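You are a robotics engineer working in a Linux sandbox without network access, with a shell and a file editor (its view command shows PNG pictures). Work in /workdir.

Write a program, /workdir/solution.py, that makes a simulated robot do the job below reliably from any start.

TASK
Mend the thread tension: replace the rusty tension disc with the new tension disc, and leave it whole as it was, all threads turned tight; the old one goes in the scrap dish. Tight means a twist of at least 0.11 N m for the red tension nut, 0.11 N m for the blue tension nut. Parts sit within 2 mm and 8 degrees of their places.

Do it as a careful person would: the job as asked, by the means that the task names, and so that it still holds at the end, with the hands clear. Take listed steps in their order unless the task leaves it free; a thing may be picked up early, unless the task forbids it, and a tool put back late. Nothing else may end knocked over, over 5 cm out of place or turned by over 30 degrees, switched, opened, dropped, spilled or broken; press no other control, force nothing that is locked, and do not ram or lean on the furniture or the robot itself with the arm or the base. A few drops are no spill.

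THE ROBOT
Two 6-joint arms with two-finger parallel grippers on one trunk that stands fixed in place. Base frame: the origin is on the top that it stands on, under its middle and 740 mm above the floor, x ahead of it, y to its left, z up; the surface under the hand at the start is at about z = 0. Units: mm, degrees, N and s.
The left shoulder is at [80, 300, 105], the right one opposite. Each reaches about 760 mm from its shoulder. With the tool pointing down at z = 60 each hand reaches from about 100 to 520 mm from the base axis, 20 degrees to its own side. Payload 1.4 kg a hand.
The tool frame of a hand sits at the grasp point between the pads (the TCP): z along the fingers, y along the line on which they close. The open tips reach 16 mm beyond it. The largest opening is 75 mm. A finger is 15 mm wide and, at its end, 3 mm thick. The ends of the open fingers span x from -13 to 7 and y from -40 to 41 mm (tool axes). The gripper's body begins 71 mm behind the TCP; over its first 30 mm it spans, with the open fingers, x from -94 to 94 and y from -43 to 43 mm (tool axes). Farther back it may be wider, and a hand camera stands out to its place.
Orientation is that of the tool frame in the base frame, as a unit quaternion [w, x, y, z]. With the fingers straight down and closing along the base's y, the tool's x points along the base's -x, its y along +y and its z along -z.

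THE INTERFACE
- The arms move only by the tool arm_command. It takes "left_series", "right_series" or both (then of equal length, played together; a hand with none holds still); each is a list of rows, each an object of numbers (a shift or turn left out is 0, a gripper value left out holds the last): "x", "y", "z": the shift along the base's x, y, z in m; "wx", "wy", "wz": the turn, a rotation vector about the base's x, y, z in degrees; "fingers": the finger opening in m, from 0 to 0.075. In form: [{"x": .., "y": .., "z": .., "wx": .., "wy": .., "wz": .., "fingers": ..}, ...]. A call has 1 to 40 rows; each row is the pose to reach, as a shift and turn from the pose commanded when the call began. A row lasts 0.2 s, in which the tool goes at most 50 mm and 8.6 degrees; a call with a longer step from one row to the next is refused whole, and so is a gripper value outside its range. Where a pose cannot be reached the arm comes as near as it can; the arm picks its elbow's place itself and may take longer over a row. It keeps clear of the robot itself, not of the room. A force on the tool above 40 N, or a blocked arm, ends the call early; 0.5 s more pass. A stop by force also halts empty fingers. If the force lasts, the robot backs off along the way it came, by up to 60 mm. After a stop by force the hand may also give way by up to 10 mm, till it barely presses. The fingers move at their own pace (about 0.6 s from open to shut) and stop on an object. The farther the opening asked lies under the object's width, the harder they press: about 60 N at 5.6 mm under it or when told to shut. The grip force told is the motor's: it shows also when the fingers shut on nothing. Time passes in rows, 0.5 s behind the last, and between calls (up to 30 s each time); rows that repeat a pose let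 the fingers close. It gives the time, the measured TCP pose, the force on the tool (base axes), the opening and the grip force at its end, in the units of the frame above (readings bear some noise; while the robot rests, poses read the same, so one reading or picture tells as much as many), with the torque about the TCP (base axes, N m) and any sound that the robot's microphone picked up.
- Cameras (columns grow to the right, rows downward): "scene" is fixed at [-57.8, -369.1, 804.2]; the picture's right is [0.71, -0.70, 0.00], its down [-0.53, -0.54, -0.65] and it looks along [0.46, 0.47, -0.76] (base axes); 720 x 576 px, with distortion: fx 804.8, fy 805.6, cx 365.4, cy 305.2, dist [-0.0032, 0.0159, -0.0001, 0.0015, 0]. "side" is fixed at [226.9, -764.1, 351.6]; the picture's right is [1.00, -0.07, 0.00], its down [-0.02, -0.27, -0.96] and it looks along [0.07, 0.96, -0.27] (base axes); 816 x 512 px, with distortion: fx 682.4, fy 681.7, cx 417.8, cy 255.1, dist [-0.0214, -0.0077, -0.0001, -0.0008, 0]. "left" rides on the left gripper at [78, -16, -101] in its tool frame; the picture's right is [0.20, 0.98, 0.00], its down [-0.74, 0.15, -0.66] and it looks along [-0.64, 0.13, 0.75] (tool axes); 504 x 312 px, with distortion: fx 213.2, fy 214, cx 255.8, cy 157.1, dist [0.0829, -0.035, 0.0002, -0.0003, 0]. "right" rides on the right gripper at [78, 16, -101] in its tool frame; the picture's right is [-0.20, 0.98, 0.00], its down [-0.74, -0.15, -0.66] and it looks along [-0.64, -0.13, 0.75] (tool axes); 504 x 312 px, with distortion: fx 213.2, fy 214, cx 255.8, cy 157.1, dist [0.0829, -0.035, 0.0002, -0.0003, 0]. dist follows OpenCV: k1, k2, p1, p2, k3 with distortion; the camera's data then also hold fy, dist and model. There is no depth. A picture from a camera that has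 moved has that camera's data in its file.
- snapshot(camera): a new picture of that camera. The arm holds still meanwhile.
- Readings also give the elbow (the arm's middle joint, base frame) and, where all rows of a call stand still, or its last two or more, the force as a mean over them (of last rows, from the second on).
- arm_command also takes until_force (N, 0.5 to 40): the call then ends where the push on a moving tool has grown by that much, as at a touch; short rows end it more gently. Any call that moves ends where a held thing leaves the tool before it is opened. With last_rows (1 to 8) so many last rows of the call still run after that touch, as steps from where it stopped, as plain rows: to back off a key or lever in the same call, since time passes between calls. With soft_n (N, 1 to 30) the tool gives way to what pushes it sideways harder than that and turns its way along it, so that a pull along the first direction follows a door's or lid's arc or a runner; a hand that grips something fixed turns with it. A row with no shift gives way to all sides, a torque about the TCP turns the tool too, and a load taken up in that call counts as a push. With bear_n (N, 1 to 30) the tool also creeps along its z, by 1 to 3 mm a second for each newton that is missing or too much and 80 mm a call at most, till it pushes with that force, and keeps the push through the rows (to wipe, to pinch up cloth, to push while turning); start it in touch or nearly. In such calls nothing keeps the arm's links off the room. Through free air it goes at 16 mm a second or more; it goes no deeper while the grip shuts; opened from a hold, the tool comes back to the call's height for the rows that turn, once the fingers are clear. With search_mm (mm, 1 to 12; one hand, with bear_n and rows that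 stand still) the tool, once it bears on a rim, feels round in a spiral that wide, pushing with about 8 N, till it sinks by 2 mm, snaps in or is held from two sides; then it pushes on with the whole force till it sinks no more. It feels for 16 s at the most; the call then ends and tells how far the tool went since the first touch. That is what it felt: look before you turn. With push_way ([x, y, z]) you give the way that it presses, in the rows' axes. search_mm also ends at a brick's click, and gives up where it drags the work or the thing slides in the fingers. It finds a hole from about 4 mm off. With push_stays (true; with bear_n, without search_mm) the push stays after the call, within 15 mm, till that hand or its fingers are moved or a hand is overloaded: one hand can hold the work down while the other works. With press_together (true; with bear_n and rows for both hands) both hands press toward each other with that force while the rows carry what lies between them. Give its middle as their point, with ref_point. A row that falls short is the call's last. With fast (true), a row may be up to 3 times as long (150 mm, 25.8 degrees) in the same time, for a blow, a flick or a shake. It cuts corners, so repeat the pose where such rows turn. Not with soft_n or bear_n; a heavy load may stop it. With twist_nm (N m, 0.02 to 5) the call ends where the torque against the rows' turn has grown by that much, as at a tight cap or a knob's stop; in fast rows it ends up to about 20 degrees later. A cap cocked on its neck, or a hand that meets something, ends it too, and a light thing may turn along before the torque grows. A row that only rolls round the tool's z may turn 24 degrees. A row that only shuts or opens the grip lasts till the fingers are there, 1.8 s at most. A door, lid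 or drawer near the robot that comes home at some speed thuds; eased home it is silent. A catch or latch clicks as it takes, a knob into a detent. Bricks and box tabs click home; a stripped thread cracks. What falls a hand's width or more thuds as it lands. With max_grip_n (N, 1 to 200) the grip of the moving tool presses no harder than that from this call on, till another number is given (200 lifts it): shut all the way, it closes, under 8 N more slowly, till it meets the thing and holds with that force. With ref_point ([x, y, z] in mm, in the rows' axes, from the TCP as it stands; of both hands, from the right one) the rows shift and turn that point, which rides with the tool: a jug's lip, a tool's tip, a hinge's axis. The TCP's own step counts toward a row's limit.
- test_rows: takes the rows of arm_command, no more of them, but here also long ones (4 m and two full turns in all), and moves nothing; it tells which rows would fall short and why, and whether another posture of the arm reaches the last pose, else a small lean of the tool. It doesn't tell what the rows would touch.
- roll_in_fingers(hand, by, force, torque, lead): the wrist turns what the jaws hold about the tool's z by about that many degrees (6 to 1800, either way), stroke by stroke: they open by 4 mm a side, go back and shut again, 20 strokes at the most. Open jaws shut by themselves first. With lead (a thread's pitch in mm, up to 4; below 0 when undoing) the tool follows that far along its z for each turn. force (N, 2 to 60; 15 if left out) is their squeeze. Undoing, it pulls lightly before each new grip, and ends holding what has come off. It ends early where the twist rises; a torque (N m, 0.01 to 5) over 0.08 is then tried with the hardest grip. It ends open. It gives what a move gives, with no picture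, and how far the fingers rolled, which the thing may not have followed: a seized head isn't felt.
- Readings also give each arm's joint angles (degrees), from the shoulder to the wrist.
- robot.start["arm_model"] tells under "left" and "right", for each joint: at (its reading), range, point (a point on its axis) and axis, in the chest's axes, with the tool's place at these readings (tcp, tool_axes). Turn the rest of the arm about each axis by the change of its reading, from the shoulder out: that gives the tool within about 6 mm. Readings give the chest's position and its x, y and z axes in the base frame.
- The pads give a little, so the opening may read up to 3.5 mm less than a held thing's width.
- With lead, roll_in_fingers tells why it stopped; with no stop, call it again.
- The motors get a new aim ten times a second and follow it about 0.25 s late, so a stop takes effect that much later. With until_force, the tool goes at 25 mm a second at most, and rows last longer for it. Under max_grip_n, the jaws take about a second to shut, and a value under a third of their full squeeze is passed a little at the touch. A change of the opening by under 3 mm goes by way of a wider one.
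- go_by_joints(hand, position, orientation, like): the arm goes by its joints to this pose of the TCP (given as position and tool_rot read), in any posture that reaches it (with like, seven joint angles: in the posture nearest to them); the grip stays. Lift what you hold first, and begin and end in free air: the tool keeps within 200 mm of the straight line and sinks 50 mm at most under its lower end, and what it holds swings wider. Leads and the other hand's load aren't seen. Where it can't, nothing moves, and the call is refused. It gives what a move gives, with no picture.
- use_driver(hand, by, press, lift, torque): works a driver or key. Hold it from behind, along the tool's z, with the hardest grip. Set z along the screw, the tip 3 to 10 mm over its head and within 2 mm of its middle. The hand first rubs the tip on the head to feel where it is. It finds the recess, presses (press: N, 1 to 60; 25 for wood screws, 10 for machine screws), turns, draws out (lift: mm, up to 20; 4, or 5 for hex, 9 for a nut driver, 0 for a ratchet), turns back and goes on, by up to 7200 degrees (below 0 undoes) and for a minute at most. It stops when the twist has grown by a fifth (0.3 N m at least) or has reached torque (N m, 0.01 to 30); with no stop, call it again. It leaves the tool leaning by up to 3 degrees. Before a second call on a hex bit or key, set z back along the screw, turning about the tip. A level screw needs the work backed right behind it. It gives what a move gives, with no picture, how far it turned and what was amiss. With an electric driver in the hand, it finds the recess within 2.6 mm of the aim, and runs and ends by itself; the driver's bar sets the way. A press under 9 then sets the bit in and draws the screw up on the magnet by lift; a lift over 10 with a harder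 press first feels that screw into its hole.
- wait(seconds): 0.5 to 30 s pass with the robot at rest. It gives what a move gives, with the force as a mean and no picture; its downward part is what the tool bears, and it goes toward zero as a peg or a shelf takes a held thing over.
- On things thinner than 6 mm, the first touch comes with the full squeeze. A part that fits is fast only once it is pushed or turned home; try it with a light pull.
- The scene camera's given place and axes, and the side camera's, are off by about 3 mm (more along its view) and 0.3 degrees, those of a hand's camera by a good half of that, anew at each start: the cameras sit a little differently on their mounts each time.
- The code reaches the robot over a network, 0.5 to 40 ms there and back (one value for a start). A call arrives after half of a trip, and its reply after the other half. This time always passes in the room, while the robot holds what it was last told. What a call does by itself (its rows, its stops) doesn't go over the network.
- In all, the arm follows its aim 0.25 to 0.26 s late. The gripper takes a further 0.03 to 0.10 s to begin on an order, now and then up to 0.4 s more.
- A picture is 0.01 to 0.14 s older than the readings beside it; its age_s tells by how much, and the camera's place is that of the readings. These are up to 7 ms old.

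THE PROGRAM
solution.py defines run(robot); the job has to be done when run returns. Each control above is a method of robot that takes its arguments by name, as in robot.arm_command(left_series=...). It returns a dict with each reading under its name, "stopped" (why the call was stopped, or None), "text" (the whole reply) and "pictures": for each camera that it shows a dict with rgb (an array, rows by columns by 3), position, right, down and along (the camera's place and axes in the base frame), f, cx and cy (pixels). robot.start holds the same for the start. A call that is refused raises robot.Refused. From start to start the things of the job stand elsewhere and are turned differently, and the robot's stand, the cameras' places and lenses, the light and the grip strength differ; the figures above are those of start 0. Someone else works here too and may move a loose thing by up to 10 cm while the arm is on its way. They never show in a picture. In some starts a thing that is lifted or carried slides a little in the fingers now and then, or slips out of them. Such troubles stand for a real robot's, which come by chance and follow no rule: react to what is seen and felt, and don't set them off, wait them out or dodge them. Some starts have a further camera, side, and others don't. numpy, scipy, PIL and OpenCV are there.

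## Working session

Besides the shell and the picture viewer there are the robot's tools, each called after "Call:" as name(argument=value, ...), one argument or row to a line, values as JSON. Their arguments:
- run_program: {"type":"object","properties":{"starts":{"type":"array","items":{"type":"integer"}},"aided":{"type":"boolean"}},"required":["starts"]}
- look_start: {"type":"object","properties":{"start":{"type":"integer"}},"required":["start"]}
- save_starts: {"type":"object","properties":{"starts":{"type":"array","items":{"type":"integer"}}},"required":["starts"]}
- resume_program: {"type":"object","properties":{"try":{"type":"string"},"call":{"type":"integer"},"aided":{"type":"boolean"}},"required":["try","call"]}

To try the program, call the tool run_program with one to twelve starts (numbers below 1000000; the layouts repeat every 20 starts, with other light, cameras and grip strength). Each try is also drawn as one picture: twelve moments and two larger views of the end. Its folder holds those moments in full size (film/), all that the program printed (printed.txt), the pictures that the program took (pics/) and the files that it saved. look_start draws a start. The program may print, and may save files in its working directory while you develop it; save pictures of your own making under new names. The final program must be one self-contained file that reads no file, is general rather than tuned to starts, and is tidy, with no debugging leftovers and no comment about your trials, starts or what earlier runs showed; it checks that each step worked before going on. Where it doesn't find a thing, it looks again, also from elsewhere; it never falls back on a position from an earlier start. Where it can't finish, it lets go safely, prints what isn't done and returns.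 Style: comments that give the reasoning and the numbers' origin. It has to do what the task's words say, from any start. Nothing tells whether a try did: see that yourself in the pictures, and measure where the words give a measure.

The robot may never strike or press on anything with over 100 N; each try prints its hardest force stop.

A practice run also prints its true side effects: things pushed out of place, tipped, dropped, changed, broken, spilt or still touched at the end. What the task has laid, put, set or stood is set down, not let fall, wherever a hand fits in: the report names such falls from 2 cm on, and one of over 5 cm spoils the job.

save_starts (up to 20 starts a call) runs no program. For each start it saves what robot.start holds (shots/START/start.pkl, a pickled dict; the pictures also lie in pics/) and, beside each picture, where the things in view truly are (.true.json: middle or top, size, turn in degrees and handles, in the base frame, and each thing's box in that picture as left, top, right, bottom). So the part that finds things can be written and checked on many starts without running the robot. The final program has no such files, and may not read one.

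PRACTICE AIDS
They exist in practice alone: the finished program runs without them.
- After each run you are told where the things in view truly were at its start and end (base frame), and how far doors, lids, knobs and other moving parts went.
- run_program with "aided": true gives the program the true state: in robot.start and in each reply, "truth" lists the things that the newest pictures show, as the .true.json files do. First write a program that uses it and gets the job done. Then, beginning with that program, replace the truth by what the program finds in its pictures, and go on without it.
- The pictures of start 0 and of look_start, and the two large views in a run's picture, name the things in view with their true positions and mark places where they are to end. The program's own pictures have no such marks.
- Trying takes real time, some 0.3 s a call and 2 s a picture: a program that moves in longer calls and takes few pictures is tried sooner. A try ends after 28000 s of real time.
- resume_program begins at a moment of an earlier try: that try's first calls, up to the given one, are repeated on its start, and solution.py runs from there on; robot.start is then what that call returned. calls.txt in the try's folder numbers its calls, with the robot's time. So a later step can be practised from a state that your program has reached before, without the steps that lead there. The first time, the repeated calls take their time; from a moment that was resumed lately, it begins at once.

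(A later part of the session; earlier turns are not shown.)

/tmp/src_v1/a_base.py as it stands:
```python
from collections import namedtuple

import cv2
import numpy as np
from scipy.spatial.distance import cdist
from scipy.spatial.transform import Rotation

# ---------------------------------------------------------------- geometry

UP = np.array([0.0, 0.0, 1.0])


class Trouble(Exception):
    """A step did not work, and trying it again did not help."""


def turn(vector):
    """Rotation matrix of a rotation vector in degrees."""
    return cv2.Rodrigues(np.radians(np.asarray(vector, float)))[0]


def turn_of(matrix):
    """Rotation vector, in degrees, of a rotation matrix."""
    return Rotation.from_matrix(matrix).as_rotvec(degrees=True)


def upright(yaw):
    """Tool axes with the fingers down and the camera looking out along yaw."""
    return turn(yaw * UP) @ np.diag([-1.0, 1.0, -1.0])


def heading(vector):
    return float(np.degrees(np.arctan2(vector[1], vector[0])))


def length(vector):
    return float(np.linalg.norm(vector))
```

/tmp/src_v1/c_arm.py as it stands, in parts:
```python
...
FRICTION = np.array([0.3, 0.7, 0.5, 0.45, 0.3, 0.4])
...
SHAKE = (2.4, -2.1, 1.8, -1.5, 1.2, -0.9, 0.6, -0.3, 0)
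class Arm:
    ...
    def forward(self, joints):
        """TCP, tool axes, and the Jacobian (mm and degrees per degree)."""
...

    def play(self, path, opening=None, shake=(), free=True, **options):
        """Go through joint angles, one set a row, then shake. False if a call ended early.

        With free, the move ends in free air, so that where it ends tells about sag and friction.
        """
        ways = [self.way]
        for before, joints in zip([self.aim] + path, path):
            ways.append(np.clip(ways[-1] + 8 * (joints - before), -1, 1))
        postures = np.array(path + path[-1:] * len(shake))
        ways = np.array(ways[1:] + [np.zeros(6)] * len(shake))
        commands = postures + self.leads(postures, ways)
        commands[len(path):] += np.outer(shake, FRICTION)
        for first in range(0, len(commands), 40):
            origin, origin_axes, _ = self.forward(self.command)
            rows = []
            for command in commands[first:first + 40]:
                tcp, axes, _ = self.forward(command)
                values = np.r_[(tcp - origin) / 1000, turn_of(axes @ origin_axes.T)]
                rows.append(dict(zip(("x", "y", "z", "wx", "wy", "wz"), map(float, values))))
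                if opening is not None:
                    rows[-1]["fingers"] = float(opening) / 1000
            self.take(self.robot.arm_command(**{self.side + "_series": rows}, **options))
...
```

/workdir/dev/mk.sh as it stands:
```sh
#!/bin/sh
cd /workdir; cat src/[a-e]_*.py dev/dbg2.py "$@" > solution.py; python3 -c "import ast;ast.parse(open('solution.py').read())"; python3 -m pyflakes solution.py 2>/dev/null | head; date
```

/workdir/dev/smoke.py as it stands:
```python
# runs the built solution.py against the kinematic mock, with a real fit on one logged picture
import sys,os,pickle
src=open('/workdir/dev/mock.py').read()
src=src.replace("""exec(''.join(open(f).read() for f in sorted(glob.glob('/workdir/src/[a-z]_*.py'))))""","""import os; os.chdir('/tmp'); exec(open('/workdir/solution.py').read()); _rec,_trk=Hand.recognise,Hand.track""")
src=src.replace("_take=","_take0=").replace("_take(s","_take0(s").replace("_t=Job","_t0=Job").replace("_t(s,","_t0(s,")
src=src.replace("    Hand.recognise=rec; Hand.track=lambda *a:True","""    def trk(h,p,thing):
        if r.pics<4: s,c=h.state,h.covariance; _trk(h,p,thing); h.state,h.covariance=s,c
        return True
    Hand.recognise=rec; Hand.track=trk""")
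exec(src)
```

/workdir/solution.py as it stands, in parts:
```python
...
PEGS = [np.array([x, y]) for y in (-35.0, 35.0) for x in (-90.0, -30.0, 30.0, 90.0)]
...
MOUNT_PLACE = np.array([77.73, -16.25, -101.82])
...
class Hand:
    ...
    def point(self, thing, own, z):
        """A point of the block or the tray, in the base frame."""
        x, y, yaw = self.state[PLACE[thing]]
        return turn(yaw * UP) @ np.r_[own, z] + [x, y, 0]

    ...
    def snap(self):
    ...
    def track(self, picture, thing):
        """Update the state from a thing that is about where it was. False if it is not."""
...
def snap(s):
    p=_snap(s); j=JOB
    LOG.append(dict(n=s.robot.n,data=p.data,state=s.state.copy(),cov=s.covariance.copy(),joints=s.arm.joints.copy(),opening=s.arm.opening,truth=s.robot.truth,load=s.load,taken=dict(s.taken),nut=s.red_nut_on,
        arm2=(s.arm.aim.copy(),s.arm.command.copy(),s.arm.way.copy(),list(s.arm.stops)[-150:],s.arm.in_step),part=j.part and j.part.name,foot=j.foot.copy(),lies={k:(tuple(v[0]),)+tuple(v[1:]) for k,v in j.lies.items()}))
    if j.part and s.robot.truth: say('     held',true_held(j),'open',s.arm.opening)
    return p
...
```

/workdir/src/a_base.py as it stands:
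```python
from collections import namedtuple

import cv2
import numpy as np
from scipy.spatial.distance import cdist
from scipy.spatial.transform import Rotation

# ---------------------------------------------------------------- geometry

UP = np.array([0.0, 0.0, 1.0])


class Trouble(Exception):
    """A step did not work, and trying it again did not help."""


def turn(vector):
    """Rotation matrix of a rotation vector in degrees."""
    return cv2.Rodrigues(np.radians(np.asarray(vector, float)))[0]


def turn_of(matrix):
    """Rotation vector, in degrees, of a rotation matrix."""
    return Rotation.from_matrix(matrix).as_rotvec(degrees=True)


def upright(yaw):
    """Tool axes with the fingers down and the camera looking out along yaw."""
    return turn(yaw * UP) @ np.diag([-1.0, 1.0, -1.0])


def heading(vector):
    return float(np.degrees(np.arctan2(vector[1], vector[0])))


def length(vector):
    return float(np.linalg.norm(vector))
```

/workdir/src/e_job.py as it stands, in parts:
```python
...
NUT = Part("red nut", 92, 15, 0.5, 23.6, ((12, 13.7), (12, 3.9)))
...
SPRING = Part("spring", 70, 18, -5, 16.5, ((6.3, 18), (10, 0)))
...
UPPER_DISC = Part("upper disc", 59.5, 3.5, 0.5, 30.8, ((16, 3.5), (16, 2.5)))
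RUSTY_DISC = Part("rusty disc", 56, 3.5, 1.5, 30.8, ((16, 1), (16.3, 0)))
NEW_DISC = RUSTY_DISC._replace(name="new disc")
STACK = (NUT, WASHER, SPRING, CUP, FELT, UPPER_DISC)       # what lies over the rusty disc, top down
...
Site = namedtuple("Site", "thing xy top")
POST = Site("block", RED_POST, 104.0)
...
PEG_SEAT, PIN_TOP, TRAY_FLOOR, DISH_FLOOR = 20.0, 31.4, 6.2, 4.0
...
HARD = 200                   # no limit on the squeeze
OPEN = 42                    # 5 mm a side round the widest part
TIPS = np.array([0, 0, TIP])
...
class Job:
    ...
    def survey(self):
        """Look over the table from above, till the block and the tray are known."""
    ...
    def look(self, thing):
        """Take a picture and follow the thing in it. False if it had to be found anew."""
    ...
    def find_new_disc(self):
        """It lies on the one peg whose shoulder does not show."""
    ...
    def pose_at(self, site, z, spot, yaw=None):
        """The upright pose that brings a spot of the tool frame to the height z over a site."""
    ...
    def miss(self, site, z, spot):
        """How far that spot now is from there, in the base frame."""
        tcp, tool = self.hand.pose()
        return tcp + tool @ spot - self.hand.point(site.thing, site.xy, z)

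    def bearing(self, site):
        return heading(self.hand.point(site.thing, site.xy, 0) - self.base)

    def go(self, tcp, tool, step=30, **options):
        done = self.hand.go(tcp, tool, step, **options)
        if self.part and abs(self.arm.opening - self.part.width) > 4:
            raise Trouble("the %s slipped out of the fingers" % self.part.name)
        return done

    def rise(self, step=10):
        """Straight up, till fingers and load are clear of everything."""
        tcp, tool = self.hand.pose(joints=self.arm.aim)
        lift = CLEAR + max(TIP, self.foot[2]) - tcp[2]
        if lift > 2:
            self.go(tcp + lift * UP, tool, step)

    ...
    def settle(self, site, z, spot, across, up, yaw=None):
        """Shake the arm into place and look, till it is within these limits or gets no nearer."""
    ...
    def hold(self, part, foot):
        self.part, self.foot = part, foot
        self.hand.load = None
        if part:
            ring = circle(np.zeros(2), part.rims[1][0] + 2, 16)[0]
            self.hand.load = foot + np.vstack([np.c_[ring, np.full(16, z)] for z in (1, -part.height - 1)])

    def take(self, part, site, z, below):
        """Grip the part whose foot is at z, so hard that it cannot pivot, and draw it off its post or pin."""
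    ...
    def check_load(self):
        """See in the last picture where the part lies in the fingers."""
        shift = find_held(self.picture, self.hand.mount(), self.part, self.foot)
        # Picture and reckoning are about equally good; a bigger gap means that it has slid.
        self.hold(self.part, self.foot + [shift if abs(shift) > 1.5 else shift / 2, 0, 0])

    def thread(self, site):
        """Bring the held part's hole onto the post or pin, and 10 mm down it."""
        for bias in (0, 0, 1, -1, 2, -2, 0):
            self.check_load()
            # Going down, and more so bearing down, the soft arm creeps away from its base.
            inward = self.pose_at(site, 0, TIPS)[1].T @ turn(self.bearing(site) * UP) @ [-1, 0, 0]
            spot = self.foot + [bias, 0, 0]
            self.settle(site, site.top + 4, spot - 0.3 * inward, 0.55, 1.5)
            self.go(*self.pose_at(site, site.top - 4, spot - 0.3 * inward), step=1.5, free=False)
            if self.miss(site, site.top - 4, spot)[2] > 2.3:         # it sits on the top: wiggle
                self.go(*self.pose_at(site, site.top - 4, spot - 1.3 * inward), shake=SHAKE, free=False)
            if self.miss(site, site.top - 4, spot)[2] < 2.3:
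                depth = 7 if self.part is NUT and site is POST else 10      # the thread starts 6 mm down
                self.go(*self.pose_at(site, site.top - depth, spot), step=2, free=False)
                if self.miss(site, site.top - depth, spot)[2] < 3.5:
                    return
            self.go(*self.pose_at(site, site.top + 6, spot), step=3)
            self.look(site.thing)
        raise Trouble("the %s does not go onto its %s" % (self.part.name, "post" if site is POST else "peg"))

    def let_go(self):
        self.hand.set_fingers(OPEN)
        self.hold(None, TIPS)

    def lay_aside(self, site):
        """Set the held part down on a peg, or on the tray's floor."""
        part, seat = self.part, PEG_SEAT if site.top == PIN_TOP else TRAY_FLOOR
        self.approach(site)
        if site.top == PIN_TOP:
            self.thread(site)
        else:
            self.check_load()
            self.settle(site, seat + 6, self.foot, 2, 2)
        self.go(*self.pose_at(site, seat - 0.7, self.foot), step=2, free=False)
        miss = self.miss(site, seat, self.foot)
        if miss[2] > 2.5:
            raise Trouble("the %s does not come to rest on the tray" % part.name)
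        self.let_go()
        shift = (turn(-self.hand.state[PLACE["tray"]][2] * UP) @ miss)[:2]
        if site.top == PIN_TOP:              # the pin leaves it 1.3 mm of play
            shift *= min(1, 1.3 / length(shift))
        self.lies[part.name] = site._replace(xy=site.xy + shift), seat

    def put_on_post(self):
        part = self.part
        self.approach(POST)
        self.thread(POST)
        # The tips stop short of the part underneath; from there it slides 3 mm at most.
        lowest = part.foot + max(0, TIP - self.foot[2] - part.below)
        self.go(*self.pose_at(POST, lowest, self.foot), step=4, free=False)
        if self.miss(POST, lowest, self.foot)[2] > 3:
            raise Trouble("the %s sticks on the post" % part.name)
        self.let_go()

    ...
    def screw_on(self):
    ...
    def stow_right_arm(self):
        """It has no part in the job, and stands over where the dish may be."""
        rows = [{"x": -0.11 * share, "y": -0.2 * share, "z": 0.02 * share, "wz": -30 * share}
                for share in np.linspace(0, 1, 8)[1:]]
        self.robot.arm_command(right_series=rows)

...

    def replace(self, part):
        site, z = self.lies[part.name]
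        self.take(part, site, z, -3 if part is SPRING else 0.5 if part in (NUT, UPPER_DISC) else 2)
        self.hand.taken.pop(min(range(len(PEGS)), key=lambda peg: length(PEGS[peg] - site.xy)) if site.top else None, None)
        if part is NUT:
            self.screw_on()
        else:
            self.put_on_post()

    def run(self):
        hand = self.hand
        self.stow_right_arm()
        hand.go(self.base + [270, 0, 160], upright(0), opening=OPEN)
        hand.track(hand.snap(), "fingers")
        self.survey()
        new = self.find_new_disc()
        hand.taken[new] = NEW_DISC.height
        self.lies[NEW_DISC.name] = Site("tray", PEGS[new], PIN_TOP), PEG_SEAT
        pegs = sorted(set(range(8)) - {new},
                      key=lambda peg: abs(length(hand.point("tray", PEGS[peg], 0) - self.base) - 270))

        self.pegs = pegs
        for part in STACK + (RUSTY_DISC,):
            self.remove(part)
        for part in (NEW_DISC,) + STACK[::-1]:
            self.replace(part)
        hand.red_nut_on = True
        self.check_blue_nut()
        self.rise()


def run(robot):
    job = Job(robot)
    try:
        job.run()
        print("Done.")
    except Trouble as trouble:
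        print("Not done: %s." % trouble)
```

Call:
run_program(
  starts=[2],
  aided=true,
)

```text
start 2: the program ran to its end; ended at 271 s after 207 calls; force stops 0; side effects: rusty disc was dropped, not set down; picture: runs/027_start2/film.png
truly, at the start (base frame, mm): tension block middle [297.0, 101.0, 52.0], turned -87.0 degrees; felt pad middle [294.0, 146.0, 54.0], turned -87.0 degrees; tension disc middle [296.0, 282.0, 22.0], turned -87.0 degrees; tension disc middle [294.0, 146.0, 61.0], turned -87.0 degrees; felt pad middle [294.0, 146.0, 65.0], turned -87.0 degrees; spring cup middle [294.0, 146.0, 70.0], turned -87.0 degrees; cone spring middle [294.0, 146.0, 79.0], turned -87.0 degrees; stop washer middle [294.0, 146.0, 90.0], turned -87.0 degrees; felt pad middle [300.0, 57.0, 54.0], turned -87.0 degrees; tension disc middle [300.0, 57.0, 58.0], turned -87.0 degrees; tension disc middle [300.0, 57.0, 61.0], turned -87.0 degrees; felt pad middle [300.0, 57.0, 65.0], turned -87.0 degrees; spring cup middle [300.0, 57.0, 71.0], turned -87.0 degrees; cone spring middle [300.0, 57.0, 79.0], turned -87.0 degrees; stop washer middle [300.0, 57.0, 90.0], turned -87.0 degrees; red tension nut middle [294.0, 146.0, 100.0], turned -87.0 degrees
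truly, at the end (base frame, mm): tension block middle [297.0, 101.0, 52.0], turned -87.0 degrees; felt pad middle [295.0, 147.0, 54.0], turned -88.0 degrees; tension disc middle [290.0, 107.0, 32.0], turned 101.0 degrees; felt pad middle [352.0, 314.0, 8.0], turned 129.0 degrees; spring cup middle [366.0, 163.0, 4.0], turned -178.0 degrees; cone spring middle [361.0, 346.0, 21.0], turned -56.0 degrees; stop washer middle [329.0, 276.0, 8.0], turned -77.0 degrees; felt pad middle [300.0, 57.0, 54.0], turned -87.0 degrees; tension disc middle [300.0, 57.0, 58.0], turned -87.0 degrees; tension disc middle [300.0, 57.0, 61.0], turned -87.0 degrees; felt pad middle [300.0, 57.0, 65.0], turned -87.0 degrees; spring cup middle [300.0, 57.0, 71.0], turned -87.0 degrees; cone spring middle [300.0, 57.0, 79.0], turned -87.0 degrees; stop washer middle [300.0, 57.0, 90.0], turned -87.0 degrees; red tension nut middle [271.0, 444.0, 19.0], turned -83.0 degrees; blue tension nut middle [300.0, 57.0, 99.0], turned -87.0 degrees
[66 117s] !!  red nut hover z [1.0, 36.0] tilt 90 tray xy [-73. -51.] from site 21
[85 136s] !!  washer way z [6.0, 10.0] tilt 0 tray xy [98. -2.] from site 132
[104 156s] !!  spring above z [9.0, 33.0] tilt 13 tray xy [29. 33.] from site 1
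[130 186s] !!  cup way z [0.0, 7.0] tilt 0 tray xy [213.  29.] from site 123
[145 202s] !!  felt pad way z [6.0, 10.0] tilt 180 tray xy [61. 23.] from site 92
[166 225s] !!  upper disc above z [20.0, 24.0] tilt 0 tray xy [ 30. -36.] from site 1
[185 248s] !!  rusty disc way not in view
[204 270s] !!  new disc post z [30.0, 34.0] tilt 0 tray xy [264. -50.] from site 39
Done.
[207 271s] real 437 in calls 429
```

Call:
run_program(
  starts=[0,1,3,5,9,13],
  aided=true,
)

```text
start 0: the program ran to its end; ended at 300 s after 229 calls; force stops 0; side effects: rusty disc was dropped, not set down; picture: runs/028_start0/film.png
truly, at the start (base frame, mm): tension block middle [340.0, 38.0, 52.0], turned -90.0 degrees; felt pad middle [341.0, 83.0, 54.0], turned -90.0 degrees; tension disc middle [287.0, 213.0, 22.0], turned -90.0 degrees; tension disc middle [341.0, 83.0, 61.0], turned -90.0 degrees; felt pad middle [341.0, 83.0, 65.0], turned -90.0 degrees; spring cup middle [341.0, 83.0, 70.0], turned -90.0 degrees; cone spring middle [341.0, 83.0, 79.0], turned -90.0 degrees; stop washer middle [341.0, 83.0, 90.0], turned -90.0 degrees; felt pad middle [340.0, -7.0, 54.0], turned -90.0 degrees; tension disc middle [340.0, -7.0, 58.0], turned -90.0 degrees; tension disc middle [340.0, -7.0, 61.0], turned -90.0 degrees; felt pad middle [340.0, -7.0, 65.0], turned -90.0 degrees; spring cup middle [340.0, -7.0, 71.0], turned -90.0 degrees; cone spring middle [340.0, -7.0, 79.0], turned -90.0 degrees; stop washer middle [340.0, -7.0, 90.0], turned -90.0 degrees; red tension nut middle [341.0, 83.0, 100.0], turned -90.0 degrees
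truly, at the end (base frame, mm): tension block middle [340.0, 38.0, 52.0], turned -90.0 degrees; felt pad middle [341.0, 83.0, 54.0], turned -91.0 degrees; tension disc middle [341.0, 83.0, 58.0], turned -112.0 degrees; tension disc middle [329.0, 196.0, 10.0], turned -81.0 degrees; felt pad middle [337.0, 243.0, 8.0], turned -80.0 degrees; spring cup middle [367.0, 216.0, 20.0], turned -69.0 degrees; cone spring middle [357.0, 333.0, 21.0], turned -76.0 degrees; stop washer middle [357.0, 273.0, 22.0], turned -67.0 degrees; felt pad middle [340.0, -7.0, 54.0], turned -90.0 degrees; tension disc middle [340.0, -7.0, 58.0], turned -90.0 degrees; tension disc middle [340.0, -7.0, 61.0], turned -90.0 degrees; felt pad middle [340.0, -7.0, 65.0], turned -90.0 degrees; spring cup middle [340.0, -7.0, 71.0], turned -90.0 degrees; cone spring middle [340.0, -7.0, 79.0], turned -90.0 degrees; stop washer middle [340.0, -7.0, 90.0], turned -90.0 degrees; red tension nut middle [317.0, 359.0, 14.0], turned -107.0 degrees
[82 139s] !!  red nut way z [6.0, 21.0] tilt 0 tray xy [-56.  -5.] from site 47
[104 162s] !!  washer hover z [20.0, 24.0] tilt 0 tray xy [30. 35.] from site 1
[126 186s] !!  spring hover z [12.0, 31.0] tilt 4 tray xy [-30.  35.] from site 1
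[154 218s] !!  cup hover z [6.0, 35.0] tilt 66 tray xy [87. 45.] from site 10
[172 237s] !!  felt pad way z [6.0, 10.0] tilt 0 tray xy [60. 15.] from site 104
[192 259s] !!  upper disc way z [5.0, 14.0] tilt 9 tray xy [107.   7.] from site 88
[211 282s] !!  rusty disc above not in view
[228 300s] !!  new disc post not in view
Done.
[229 300s] real 431 in calls 420

start 1: the program ran to its end; ended at 297 s after 216 calls; force stops 0; side effects: rusty disc was dropped, not set down; picture: runs/028_start1/film.png
truly, at the start (base frame, mm): tension block middle [241.0, -49.0, 52.0], turned -73.0 degrees; felt pad middle [227.0, -6.0, 54.0], turned -73.0 degrees; tension disc middle [225.0, 142.0, 22.0], turned -87.0 degrees; tension disc middle [227.0, -6.0, 61.0], turned -73.0 degrees; felt pad middle [227.0, -6.0, 65.0], turned -73.0 degrees; spring cup middle [227.0, -6.0, 70.0], turned -73.0 degrees; cone spring middle [227.0, -6.0, 79.0], turned -73.0 degrees; stop washer middle [227.0, -6.0, 90.0], turned -73.0 degrees; felt pad middle [254.0, -92.0, 54.0], turned -73.0 degrees; tension disc middle [254.0, -92.0, 58.0], turned -73.0 degrees; tension disc middle [254.0, -92.0, 61.0], turned -73.0 degrees; felt pad middle [254.0, -92.0, 65.0], turned -73.0 degrees; spring cup middle [254.0, -92.0, 71.0], turned -73.0 degrees; cone spring middle [254.0, -92.0, 79.0], turned -73.0 degrees; stop washer middle [254.0, -92.0, 90.0], turned -73.0 degrees; red tension nut middle [227.0, -6.0, 100.0], turned -73.0 degrees
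truly, at the end (base frame, mm): tension block middle [241.0, -49.0, 52.0], turned -73.0 degrees; felt pad middle [228.0, -6.0, 54.0], turned -53.0 degrees; tension disc middle [206.0, -13.0, 46.0], turned -123.0 degrees; tension disc middle [218.0, 260.0, 22.0], turned -47.0 degrees; felt pad middle [221.0, 202.0, 22.0], turned -63.0 degrees; spring cup middle [288.0, 83.0, 7.0], turned -77.0 degrees; cone spring middle [246.0, 21.0, 39.0], turned -73.0 degrees; stop washer middle [278.0, 89.0, 2.0], turned -72.0 degrees; felt pad middle [254.0, -92.0, 54.0], turned -73.0 degrees; tension disc middle [254.0, -92.0, 58.0], turned -73.0 degrees; tension disc middle [254.0, -92.0, 61.0], turned -73.0 degrees; felt pad middle [254.0, -92.0, 65.0], turned -73.0 degrees; spring cup middle [254.0, -92.0, 71.0], turned -73.0 degrees; cone spring middle [254.0, -92.0, 79.0], turned -73.0 degrees; stop washer middle [254.0, -92.0, 90.0], turned -73.0 degrees; red tension nut middle [295.0, 146.0, 28.0], turned -15.0 degrees
[71 122s] !!  red nut above z [20.0, 35.0] tilt 0 tray xy [90. 35.] from site 2
[90 142s] !!  washer way z [0.0, 4.0] tilt 0 tray xy [146.  15.] from site 113
[113 170s] !!  spring way z [30.0, 48.0] tilt 0 tray xy [212. -20.] from site 250
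[128 189s] !!  cup way z [-2.0, 16.0] tilt 15 tray xy [152.  25.] from site 239
[153 220s] !!  felt pad hover z [20.0, 24.0] tilt 0 tray xy [ 30. -36.] from site 5
[174 244s] !!  upper disc above z [20.0, 24.0] tilt 0 tray xy [-29. -36.] from site 8
[194 271s] !!  rusty disc above not in view
[213 295s] !!  new disc post z [24.0, 67.0] tilt 115 tray xy [244. -62.] from site 23
Done.
[216 297s] real 431 in calls 422

start 3: the program ran to its end; ended at 270 s after 195 calls; force stops 0; side effects: rusty disc was dropped, not set down; picture: runs/028_start3/film.png
truly, at the start (base frame, mm): tension block middle [125.0, 37.0, 52.0], turned -86.0 degrees; felt pad middle [121.0, 81.0, 54.0], turned -86.0 degrees; tension disc middle [164.0, 219.0, 22.0], turned -95.0 degrees; tension disc middle [121.0, 81.0, 61.0], turned -86.0 degrees; felt pad middle [121.0, 81.0, 65.0], turned -86.0 degrees; spring cup middle [121.0, 81.0, 70.0], turned -86.0 degrees; cone spring middle [121.0, 81.0, 79.0], turned -86.0 degrees; stop washer middle [121.0, 81.0, 90.0], turned -86.0 degrees; felt pad middle [128.0, -8.0, 54.0], turned -86.0 degrees; tension disc middle [128.0, -8.0, 58.0], turned -86.0 degrees; tension disc middle [128.0, -8.0, 61.0], turned -86.0 degrees; felt pad middle [128.0, -8.0, 65.0], turned -86.0 degrees; spring cup middle [128.0, -8.0, 71.0], turned -86.0 degrees; cone spring middle [128.0, -8.0, 79.0], turned -86.0 degrees; stop washer middle [128.0, -8.0, 90.0], turned -86.0 degrees; red tension nut middle [121.0, 81.0, 100.0], turned -86.0 degrees
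truly, at the end (base frame, mm): tension block middle [125.0, 37.0, 52.0], turned -86.0 degrees; felt pad middle [121.0, 82.0, 54.0], turned -86.0 degrees; tension disc middle [164.0, 219.0, 22.0], turned -95.0 degrees; tension disc middle [165.0, 335.0, 21.0], turned -37.0 degrees; felt pad middle [167.0, 423.0, 11.0], turned 41.0 degrees; spring cup middle [232.0, 249.0, 10.0], turned 67.0 degrees; cone spring middle [208.0, 144.0, 9.0], turned -65.0 degrees; stop washer middle [196.0, 242.0, 8.0], turned -63.0 degrees; felt pad middle [128.0, -8.0, 54.0], turned -86.0 degrees; tension disc middle [128.0, -8.0, 58.0], turned -86.0 degrees; tension disc middle [128.0, -8.0, 61.0], turned -86.0 degrees; felt pad middle [128.0, -8.0, 65.0], turned -86.0 degrees; spring cup middle [128.0, -8.0, 71.0], turned -86.0 degrees; cone spring middle [128.0, -8.0, 79.0], turned -86.0 degrees; stop washer middle [128.0, -8.0, 90.0], turned -86.0 degrees; red tension nut middle [249.0, 393.0, 28.0], turned -51.0 degrees
[67 119s] !!  red nut above z [20.0, 35.0] tilt 0 tray xy [-91.  35.] from site 3
[91 145s] !!  washer above z [6.0, 10.0] tilt 180 tray xy [64. -5.] from site 47
[109 165s] !!  spring way z [0.0, 18.0] tilt 0 tray xy [161.  15.] from site 193
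[126 186s] !!  cup way z [6.0, 13.0] tilt 180 tray xy [54. 30.] from site 25
[147 211s] !!  felt pad above z [5.0, 17.0] tilt 168 tray xy [-113.  -50.] from site 27
[169 238s] !!  upper disc hover z [-1.0, 42.0] tilt 65 tray xy [-26. -44.] from site 10
Traceback (most recent call last):
  File "solution.py", line 1240, in run
    try: _run(robot)
         ~~~~^^^^^^^
  File "solution.py", line 1151, in run
    job.run()
    ~~~~~~~^^
  File "solution.py", line 1279, in drop_run
    s.let_go(); s.rise(); p,R=hand.pose(joints=s.arm.aim); hand.go(np.r_[p[:2],150],R); s.look(site.thing); tag('lost')
                                                           ~~~~~~~^^^^^^^^^^^^^^^^^^^^
  File "solution.py", line 725, in go
    return self.arm.play(self.line(tcp, tool, step), **options)
           ~~~~~~~~~~~~~^^^^^^^^^^^^^^^^^^^^^^^^^^^^^^^^^^^^^^^
  File "solution.py", line 504, in play
    self.take(self.robot.arm_command(**{self.side + "_series": rows}, **options))
              ~~~~~~~~~~~~~~~~~~~~~~^^^^^^^^^^^^^^^^^^^^^^^^^^^^^^^^^^^^^^^^^^^^
  File "solution.py", line 1168, in g
    t=_time.time(); out=f(**kw); s.n+=1; s.clock=out.get('clock',s.clock); s.spent+=_time.time()-t
                        ~^^^^^^
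Refused: row 1 steps farther than a row can; nothing moved
[194 270s] real 407 in calls 398

start 5: the program ran to its end; ended at 6 s after 7 calls; force stops 0; side effects: none; picture: runs/028_start5/film.png
truly, at the start (base frame, mm): tension block middle [240.0, 91.0, 52.0], turned -78.0 degrees; felt pad middle [230.0, 135.0, 54.0], turned -78.0 degrees; tension disc middle [225.0, 246.0, 22.0], turned -86.0 degrees; tension disc middle [230.0, 135.0, 61.0], turned -78.0 degrees; felt pad middle [230.0, 135.0, 65.0], turned -78.0 degrees; spring cup middle [230.0, 135.0, 70.0], turned -78.0 degrees; cone spring middle [230.0, 135.0, 79.0], turned -78.0 degrees; stop washer middle [230.0, 135.0, 90.0], turned -78.0 degrees; felt pad middle [250.0, 47.0, 54.0], turned -78.0 degrees; tension disc middle [250.0, 47.0, 58.0], turned -78.0 degrees; tension disc middle [250.0, 47.0, 61.0], turned -78.0 degrees; felt pad middle [250.0, 47.0, 65.0], turned -78.0 degrees; spring cup middle [250.0, 47.0, 71.0], turned -78.0 degrees; cone spring middle [250.0, 47.0, 79.0], turned -78.0 degrees; stop washer middle [250.0, 47.0, 90.0], turned -78.0 degrees; red tension nut middle [230.0, 135.0, 100.0], turned -78.0 degrees
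truly, at the end (base frame, mm): tension block middle [240.0, 91.0, 52.0], turned -78.0 degrees; felt pad middle [230.0, 135.0, 54.0], turned -78.0 degrees; tension disc middle [225.0, 246.0, 22.0], turned -86.0 degrees; tension disc middle [230.0, 135.0, 61.0], turned -78.0 degrees; felt pad middle [230.0, 135.0, 65.0], turned -78.0 degrees; spring cup middle [230.0, 135.0, 70.0], turned -78.0 degrees; cone spring middle [230.0, 135.0, 79.0], turned -78.0 degrees; stop washer middle [230.0, 135.0, 90.0], turned -78.0 degrees; felt pad middle [250.0, 47.0, 54.0], turned -78.0 degrees; tension disc middle [250.0, 47.0, 58.0], turned -78.0 degrees; tension disc middle [250.0, 47.0, 61.0], turned -78.0 degrees; felt pad middle [250.0, 47.0, 65.0], turned -78.0 degrees; spring cup middle [250.0, 47.0, 71.0], turned -78.0 degrees; cone spring middle [250.0, 47.0, 79.0], turned -78.0 degrees; stop washer middle [250.0, 47.0, 90.0], turned -78.0 degrees; red tension nut middle [230.0, 135.0, 100.0], turned -78.0 degrees
Traceback (most recent call last):
  File "solution.py", line 1240, in run
    try: _run(robot)
         ~~~~^^^^^^^
  File "solution.py", line 1151, in run
    job.run()
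    ~~~~~~~^^
  File "solution.py", line 1255, in drop_run
    hand.taken[3]=3.5; s.approach(Site('tray',PEGS[3],PIN_TOP))
                       ~~~~~~~~~~^^^^^^^^^^^^^^^^^^^^^^^^^^^^^^
  File "solution.py", line 863, in approach
    self.go(*self.pose_at(site, CLEAR, self.foot * [1, 1, 0] + [0, 0, max(TIP, self.foot[2])], yaw))
    ~~~~~~~^^^^^^^^^^^^^^^^^^^^^^^^^^^^^^^^^^^^^^^^^^^^^^^^^^^^^^^^^^^^^^^^^^^^^^^^^^^^^^^^^^^^^^^^^
  File "solution.py", line 1219, in go
    r=_go(s,tcp,tool,step,**k)
  File "solution.py", line 845, in go
    done = self.hand.go(tcp, tool, step, **options)
  File "solution.py", line 725, in go
    return self.arm.play(self.line(tcp, tool, step), **options)
           ~~~~~~~~~~~~~^^^^^^^^^^^^^^^^^^^^^^^^^^^^^^^^^^^^^^^
  File "solution.py", line 504, in play
    self.take(self.robot.arm_command(**{self.side + "_series": rows}, **options))
              ~~~~~~~~~~~~~~~~~~~~~~^^^^^^^^^^^^^^^^^^^^^^^^^^^^^^^^^^^^^^^^^^^^
  File "solution.py", line 1168, in g
    t=_time.time(); out=f(**kw); s.n+=1; s.clock=out.get('clock',s.clock); s.spent+=_time.time()-t
                        ~^^^^^^
Refused: row 1 steps farther than a row can; nothing moved
[6 5s] real 7 in calls 5

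start 9: the program ran to its end; ended at 273 s after 196 calls; force stops 0; side effects: none; picture: runs/028_start9/film.png
truly, at the start (base frame, mm): tension block middle [231.0, 79.0, 52.0], turned -71.0 degrees; felt pad middle [216.0, 122.0, 54.0], turned -71.0 degrees; tension disc middle [283.0, 267.0, 22.0], turned -96.0 degrees; tension disc middle [216.0, 122.0, 61.0], turned -71.0 degrees; felt pad middle [216.0, 122.0, 65.0], turned -71.0 degrees; spring cup middle [216.0, 122.0, 70.0], turned -71.0 degrees; cone spring middle [216.0, 122.0, 79.0], turned -71.0 degrees; stop washer middle [216.0, 122.0, 90.0], turned -71.0 degrees; felt pad middle [246.0, 37.0, 54.0], turned -71.0 degrees; tension disc middle [246.0, 37.0, 58.0], turned -71.0 degrees; tension disc middle [246.0, 37.0, 61.0], turned -71.0 degrees; felt pad middle [246.0, 37.0, 65.0], turned -71.0 degrees; spring cup middle [246.0, 37.0, 71.0], turned -71.0 degrees; cone spring middle [246.0, 37.0, 79.0], turned -71.0 degrees; stop washer middle [246.0, 37.0, 90.0], turned -71.0 degrees; red tension nut middle [216.0, 122.0, 100.0], turned -71.0 degrees
truly, at the end (base frame, mm): tension block middle [231.0, 79.0, 52.0], turned -71.0 degrees; felt pad middle [217.0, 122.0, 54.0], turned -71.0 degrees; tension disc middle [216.0, 122.0, 58.0], turned -91.0 degrees; tension disc middle [282.0, 153.0, 2.0], turned -147.0 degrees; felt pad middle [337.0, 246.0, 8.0], turned -80.0 degrees; spring cup middle [266.0, 188.0, 4.0], turned -73.0 degrees; cone spring middle [377.0, 149.0, 8.0], turned -99.0 degrees; stop washer middle [490.0, 208.0, 10.0], turned -164.0 degrees; felt pad middle [246.0, 37.0, 54.0], turned -71.0 degrees; tension disc middle [246.0, 37.0, 58.0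], turned -71.0 degrees; tension disc middle [246.0, 37.0, 61.0], turned -71.0 degrees; felt pad middle [246.0, 37.0, 65.0], turned -71.0 degrees; spring cup middle [246.0, 37.0, 71.0], turned -71.0 degrees; cone spring middle [246.0, 37.0, 79.0], turned -71.0 degrees; stop washer middle [246.0, 37.0, 90.0], turned -71.0 degrees; red tension nut middle [295.0, 386.0, 28.0], turned -59.0 degrees
[66 118s] !!  red nut hover z [20.0, 35.0] tilt 0 tray xy [-30. -36.] from site 1
[84 138s] !!  washer way z [-3.0, 24.0] tilt 90 tray xy [127. 177.] from site 305
[102 161s] !!  spring way z [-6.0, 23.0] tilt 101 tray xy [198.  71.] from site 115
[119 180s] !!  cup way z [0.0, 7.0] tilt 0 tray xy [170. -44.] from site 141
[138 203s] !!  felt pad way z [6.0, 10.0] tilt 0 tray xy [105.  21.] from site 77
[156 224s] !!  upper disc way z [0.0, 4.0] tilt 0 tray xy [203. -24.] from site 241
[178 254s] !!  rusty disc hover not in view
[195 272s] !!  new disc post not in view
Done.
[196 272s] real 395 in calls 386

start 13: the program ran to its end; ended at 274 s after 203 calls; force stops 0; side effects: rusty disc was dropped, not set down; picture: runs/028_start13/film.png
truly, at the start (base frame, mm): tension block middle [262.0, 38.0, 52.0], turned -74.0 degrees; felt pad middle [249.0, 82.0, 54.0], turned -74.0 degrees; tension disc middle [231.0, 201.0, 22.0], turned -85.0 degrees; tension disc middle [249.0, 82.0, 61.0], turned -74.0 degrees; felt pad middle [249.0, 82.0, 65.0], turned -74.0 degrees; spring cup middle [249.0, 82.0, 70.0], turned -74.0 degrees; cone spring middle [249.0, 82.0, 79.0], turned -74.0 degrees; stop washer middle [249.0, 82.0, 90.0], turned -74.0 degrees; felt pad middle [274.0, -5.0, 54.0], turned -74.0 degrees; tension disc middle [274.0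, -5.0, 58.0], turned -74.0 degrees; tension disc middle [274.0, -5.0, 61.0], turned -74.0 degrees; felt pad middle [274.0, -5.0, 65.0], turned -74.0 degrees; spring cup middle [274.0, -5.0, 71.0], turned -74.0 degrees; cone spring middle [274.0, -5.0, 79.0], turned -74.0 degrees; stop washer middle [274.0, -5.0, 90.0], turned -74.0 degrees; red tension nut middle [249.0, 82.0, 100.0], turned -74.0 degrees
truly, at the end (base frame, mm): tension block middle [262.0, 38.0, 52.0], turned -74.0 degrees; felt pad middle [249.0, 82.0, 54.0], turned -75.0 degrees; tension disc middle [250.0, 81.0, 58.0], turned -92.0 degrees; tension disc middle [255.0, 178.0, 11.0], turned -57.0 degrees; felt pad middle [212.0, 377.0, 30.0], turned -20.0 degrees; spring cup middle [270.0, 134.0, 30.0], turned -22.0 degrees; cone spring middle [294.0, 267.0, 21.0], turned -10.0 degrees; stop washer middle [279.0, 376.0, 16.0], turned -48.0 degrees; felt pad middle [274.0, -5.0, 54.0], turned -74.0 degrees; tension disc middle [274.0, -5.0, 58.0], turned -74.0 degrees; tension disc middle [274.0, -5.0, 61.0], turned -74.0 degrees; felt pad middle [274.0, -5.0, 65.0], turned -74.0 degrees; spring cup middle [274.0, -5.0, 71.0], turned -74.0 degrees; cone spring middle [274.0, -5.0, 79.0], turned -74.0 degrees; stop washer middle [274.0, -5.0, 90.0], turned -74.0 degrees; red tension nut middle [301.0, 206.0, 28.0], turned -55.0 degrees
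[65 115s] !!  red nut above z [20.0, 35.0] tilt 0 tray xy [91. 35.] from site 2
[84 136s] !!  washer hover z [2.0, 30.0] tilt 65 tray xy [-80.  28.] from site 12
[105 160s] !!  spring above z [10.0, 33.0] tilt 14 tray xy [30. 34.] from site 2
[123 179s] !!  cup way z [22.0, 39.0] tilt 160 tray xy [160.  -2.] from site 196
[144 205s] !!  felt pad hover z [13.0, 47.0] tilt 56 tray xy [-87. -39.] from site 3
[164 227s] !!  upper disc way z [4.0, 17.0] tilt 14 tray xy [115. -13.] from site 88
[185 255s] !!  rusty disc above not in view
[200 272s] !!  new disc post z [56.0, 60.0] tilt 180 tray xy [211. -27.] from site 0
Done.
[203 274s] real 404 in calls 395
```

```bash
cd /workdir && python3 - <<'E'
def sub(f,a,b,n=1):
    s=open(f).read(); assert s.count(a)>=1,(f,a); open(f,'w').write(s.replace(a,b) if n==0 else s.replace(a,b,n))
A='src/a_base.py'; C='src/c_arm.py'; J='src/e_job.py'
s=open(A).read()
open(A,'w').write('''"""Replace the rusty tension disc on the red post, and leave both nuts tight.

The left hand does the job alone. It undoes the red nut, lays the nut and the
five parts under it on the tray, sets the rusty disc in the scrap dish, builds
the stack up again on the new disc, and tightens both nuts.

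The holes leave 0.6 mm of play, while the arm's readings are millimetres and
degrees off. So the hand's camera is fitted to the outlines of the block and the
tray at every stop, and a Kalman filter learns the arm's errors from the fits.
Units are mm, degrees and N.
"""
'''+s)
sub(C,'''        commands[len(path):] += np.outer(shake, FRICTION)
''','''        commands[len(path):] += np.outer(shake, FRICTION)
        commands = self.split(commands, 3 if options.get("fast") else 1)
''')
sub(C,'''    def play(self, path,''','''    def split(self, commands, scale):
        """Put in more rows where a step comes near a row's limits of 50 mm and 8.6 degrees."""
        rows = [self.command]
        for command in commands:
            (first, first_axes, _), (last, last_axes, _) = self.forward(rows[-1]), self.forward(command)
            size = max(length(last - first) / 44, length(turn_of(last_axes @ first_axes.T)) / 7.8) / scale
            rows += list(np.linspace(rows[-1], command, int(size) + 2)[1:])
        return rows[1:]

    def play(self, path,''')
s=open(J).read()
a=s.index('    def thread(self, site):'); b=s.index('    def let_go(self):')
s=s[:a]+'''    def thread(self, site):
        """Bring the held part's hole onto the post or pin, and some way down it."""
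        for bias in (0, 0, 1, -1, 2, -2, 0):
            self.check_load()
            # Going down, and more so bearing down, the soft arm creeps away from its base.
            inward = self.pose_at(site, 0, TIPS)[1].T @ turn(self.bearing(site) * UP) @ [-1, 0, 0]
            spot = self.foot + [bias, 0, 0]
            self.settle(site, site.top + 4, spot - 0.3 * inward, 0.55, 1.5)
            self.go(*self.pose_at(site, site.top - 4, spot - 0.3 * inward), step=1.5, free=False)
            if self.miss(site, site.top, spot)[2] > -1.7:            # it sits on the top: wiggle
                self.go(*self.pose_at(site, site.top - 4, spot - 1.3 * inward), shake=SHAKE, free=False)
            over = self.miss(site, site.top, spot)[2]
            if over < -1.7:
                depth = 7 if self.part is NUT and site is POST else 10      # the thread starts 6 mm down
                self.go(*self.pose_at(site, site.top - depth, spot), step=2, free=False)
                if self.miss(site, site.top, spot)[2] < -depth / 2:
                    return
            elif over > 1.5:
                # It has slid down in the fingers, along the line of sight, where pictures tell little.
                sight = (self.foot - MOUNT_PLACE) * [1, 0, 1]
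                self.hold(self.part, self.foot + over * sight / sight[2])
            self.go(*self.pose_at(site, site.top + 6, self.foot), step=3)
            self.look(site.thing)
        raise Trouble("the %s does not go onto its %s" % (self.part.name, "post" if site is POST else "peg"))

'''+s[b:]
open(J,'w').write(s)
sub(J,'''        if miss[2] > 2.5:
''','''        if miss[2] > SLIDE:
''')
sub(J,'''self.foot)[2] > 3:
            raise Trouble("the %s sticks''','''self.foot)[2] > SLIDE:
            raise Trouble("the %s sticks''')
sub(J,'''OPEN = 42 ''','''SLIDE = 8                    # a part may hang so much lower in the fingers than it was gripped
OPEN = 42 ''')
s=open(J).read()
a=s.index('    def replace(self, part):')
s=s[:a]+'''    def replace(self, part):
        site, z = self.lies[part.name]
        self.take(part, site, z, -3 if part is SPRING else 0.5 if part in (NUT, UPPER_DISC) else 2)
        self.hand.taken = {peg: height for peg, height in self.hand.taken.items() if length(PEGS[peg] - site.xy) > 10}
        if part is NUT:
            self.screw_on()
            self.hand.red_nut_on = True
        else:
            self.put_on_post()

    def prepare(self):
        hand = self.hand
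        self.stow_right_arm()
        hand.go(self.base + [270, 0, 160], upright(0), opening=OPEN)
        hand.track(hand.snap(), "fingers")
        self.survey()
        new = self.find_new_disc()
        hand.taken[new] = NEW_DISC.height
        self.lies[NEW_DISC.name] = Site("tray", PEGS[new], PIN_TOP), PEG_SEAT
        # The arm is at its best some 270 mm from its base.
        self.pegs = sorted(set(range(len(PEGS))) - {new},
                           key=lambda peg: abs(length(hand.point("tray", PEGS[peg], 0) - self.base) - 270))

    def steps(self):
        return ([("find the block, the tray and the new disc", self.prepare)]
                + [("take off the " + part.name, partial(self.remove, part)) for part in STACK + (RUSTY_DISC,)]
                + [("put on the " + part.name, partial(self.replace, part)) for part in (NEW_DISC,) + STACK[::-1]]
                + [("tighten the blue nut", self.check_blue_nut)])

    def withdraw(self):
        """Set down what is still held, on the tray's floor, and lift the hand clear."""
        try:
            if self.part and abs(self.arm.opening - self.part.width) < 4:
                self.lay_aside(Site("tray", np.array([-60.0, 0.0]), 0))
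        finally:
            self.let_go()
            self.rise()


def run(robot):
    job = Job(robot)
    steps = job.steps()
    try:
        try:
            while steps:
                steps[0][1]()
                steps.pop(0)
        finally:
            job.withdraw()
    except (Trouble, robot.Refused) as trouble:
        print("Stopped: %s." % trouble)
    print("Not done: %s." % "; ".join(name for name, _ in steps) if steps else "Done.")
'''
open(J,'w').write(s)
sub(A,'from collections import namedtuple\n','from collections import namedtuple\nfrom functools import partial\n')
E
cat > dev/final.sh <<'E'
#!/bin/sh
cd /workdir; cat src/[a-z]_*.py > solution.py; python3 -c "import ast;ast.parse(open('solution.py').read())"; python3 -m pyflakes solution.py 2>/dev/null; wc -l solution.py; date
E
chmod +x dev/final.sh; sed -i 's/src\/\[a-e\]_/src\/[a-z]_/' dev/mk.sh; dev/final.sh; python3 dev/smoke.py 3 18 0 2>&1 | tail -6
```

```text
1196 solution.py
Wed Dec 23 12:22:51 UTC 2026
Done.
3 sim 412 calls 203 pics 70 cpu 8
Done.
18 sim 410 calls 202 pics 69 cpu 8
Done.
0 sim 395 calls 201 pics 68 cpu 8
```

```bash
cd /workdir && dev/final.sh; wc -l solution.py && python3 dev/smoke.py 3 2>&1 | tail -15; ls runs | tail -30
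```

```text
1196 solution.py
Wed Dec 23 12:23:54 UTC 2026
1196 solution.py
Done.
3 sim 412 calls 203 pics 70 cpu 6
025_start38
025_start40
025_start41
025_start42
025_start43
025_start44
025_start45
025_start46
025_start47
025_start54
025_start58
026_start1
026_start38
026_start40
026_start41
026_start42
026_start43
026_start44
026_start45
026_start46
026_start47
026_start54
026_start58
027_start2
028_start0
028_start1
028_start13
028_start3
028_start5
028_start9
```

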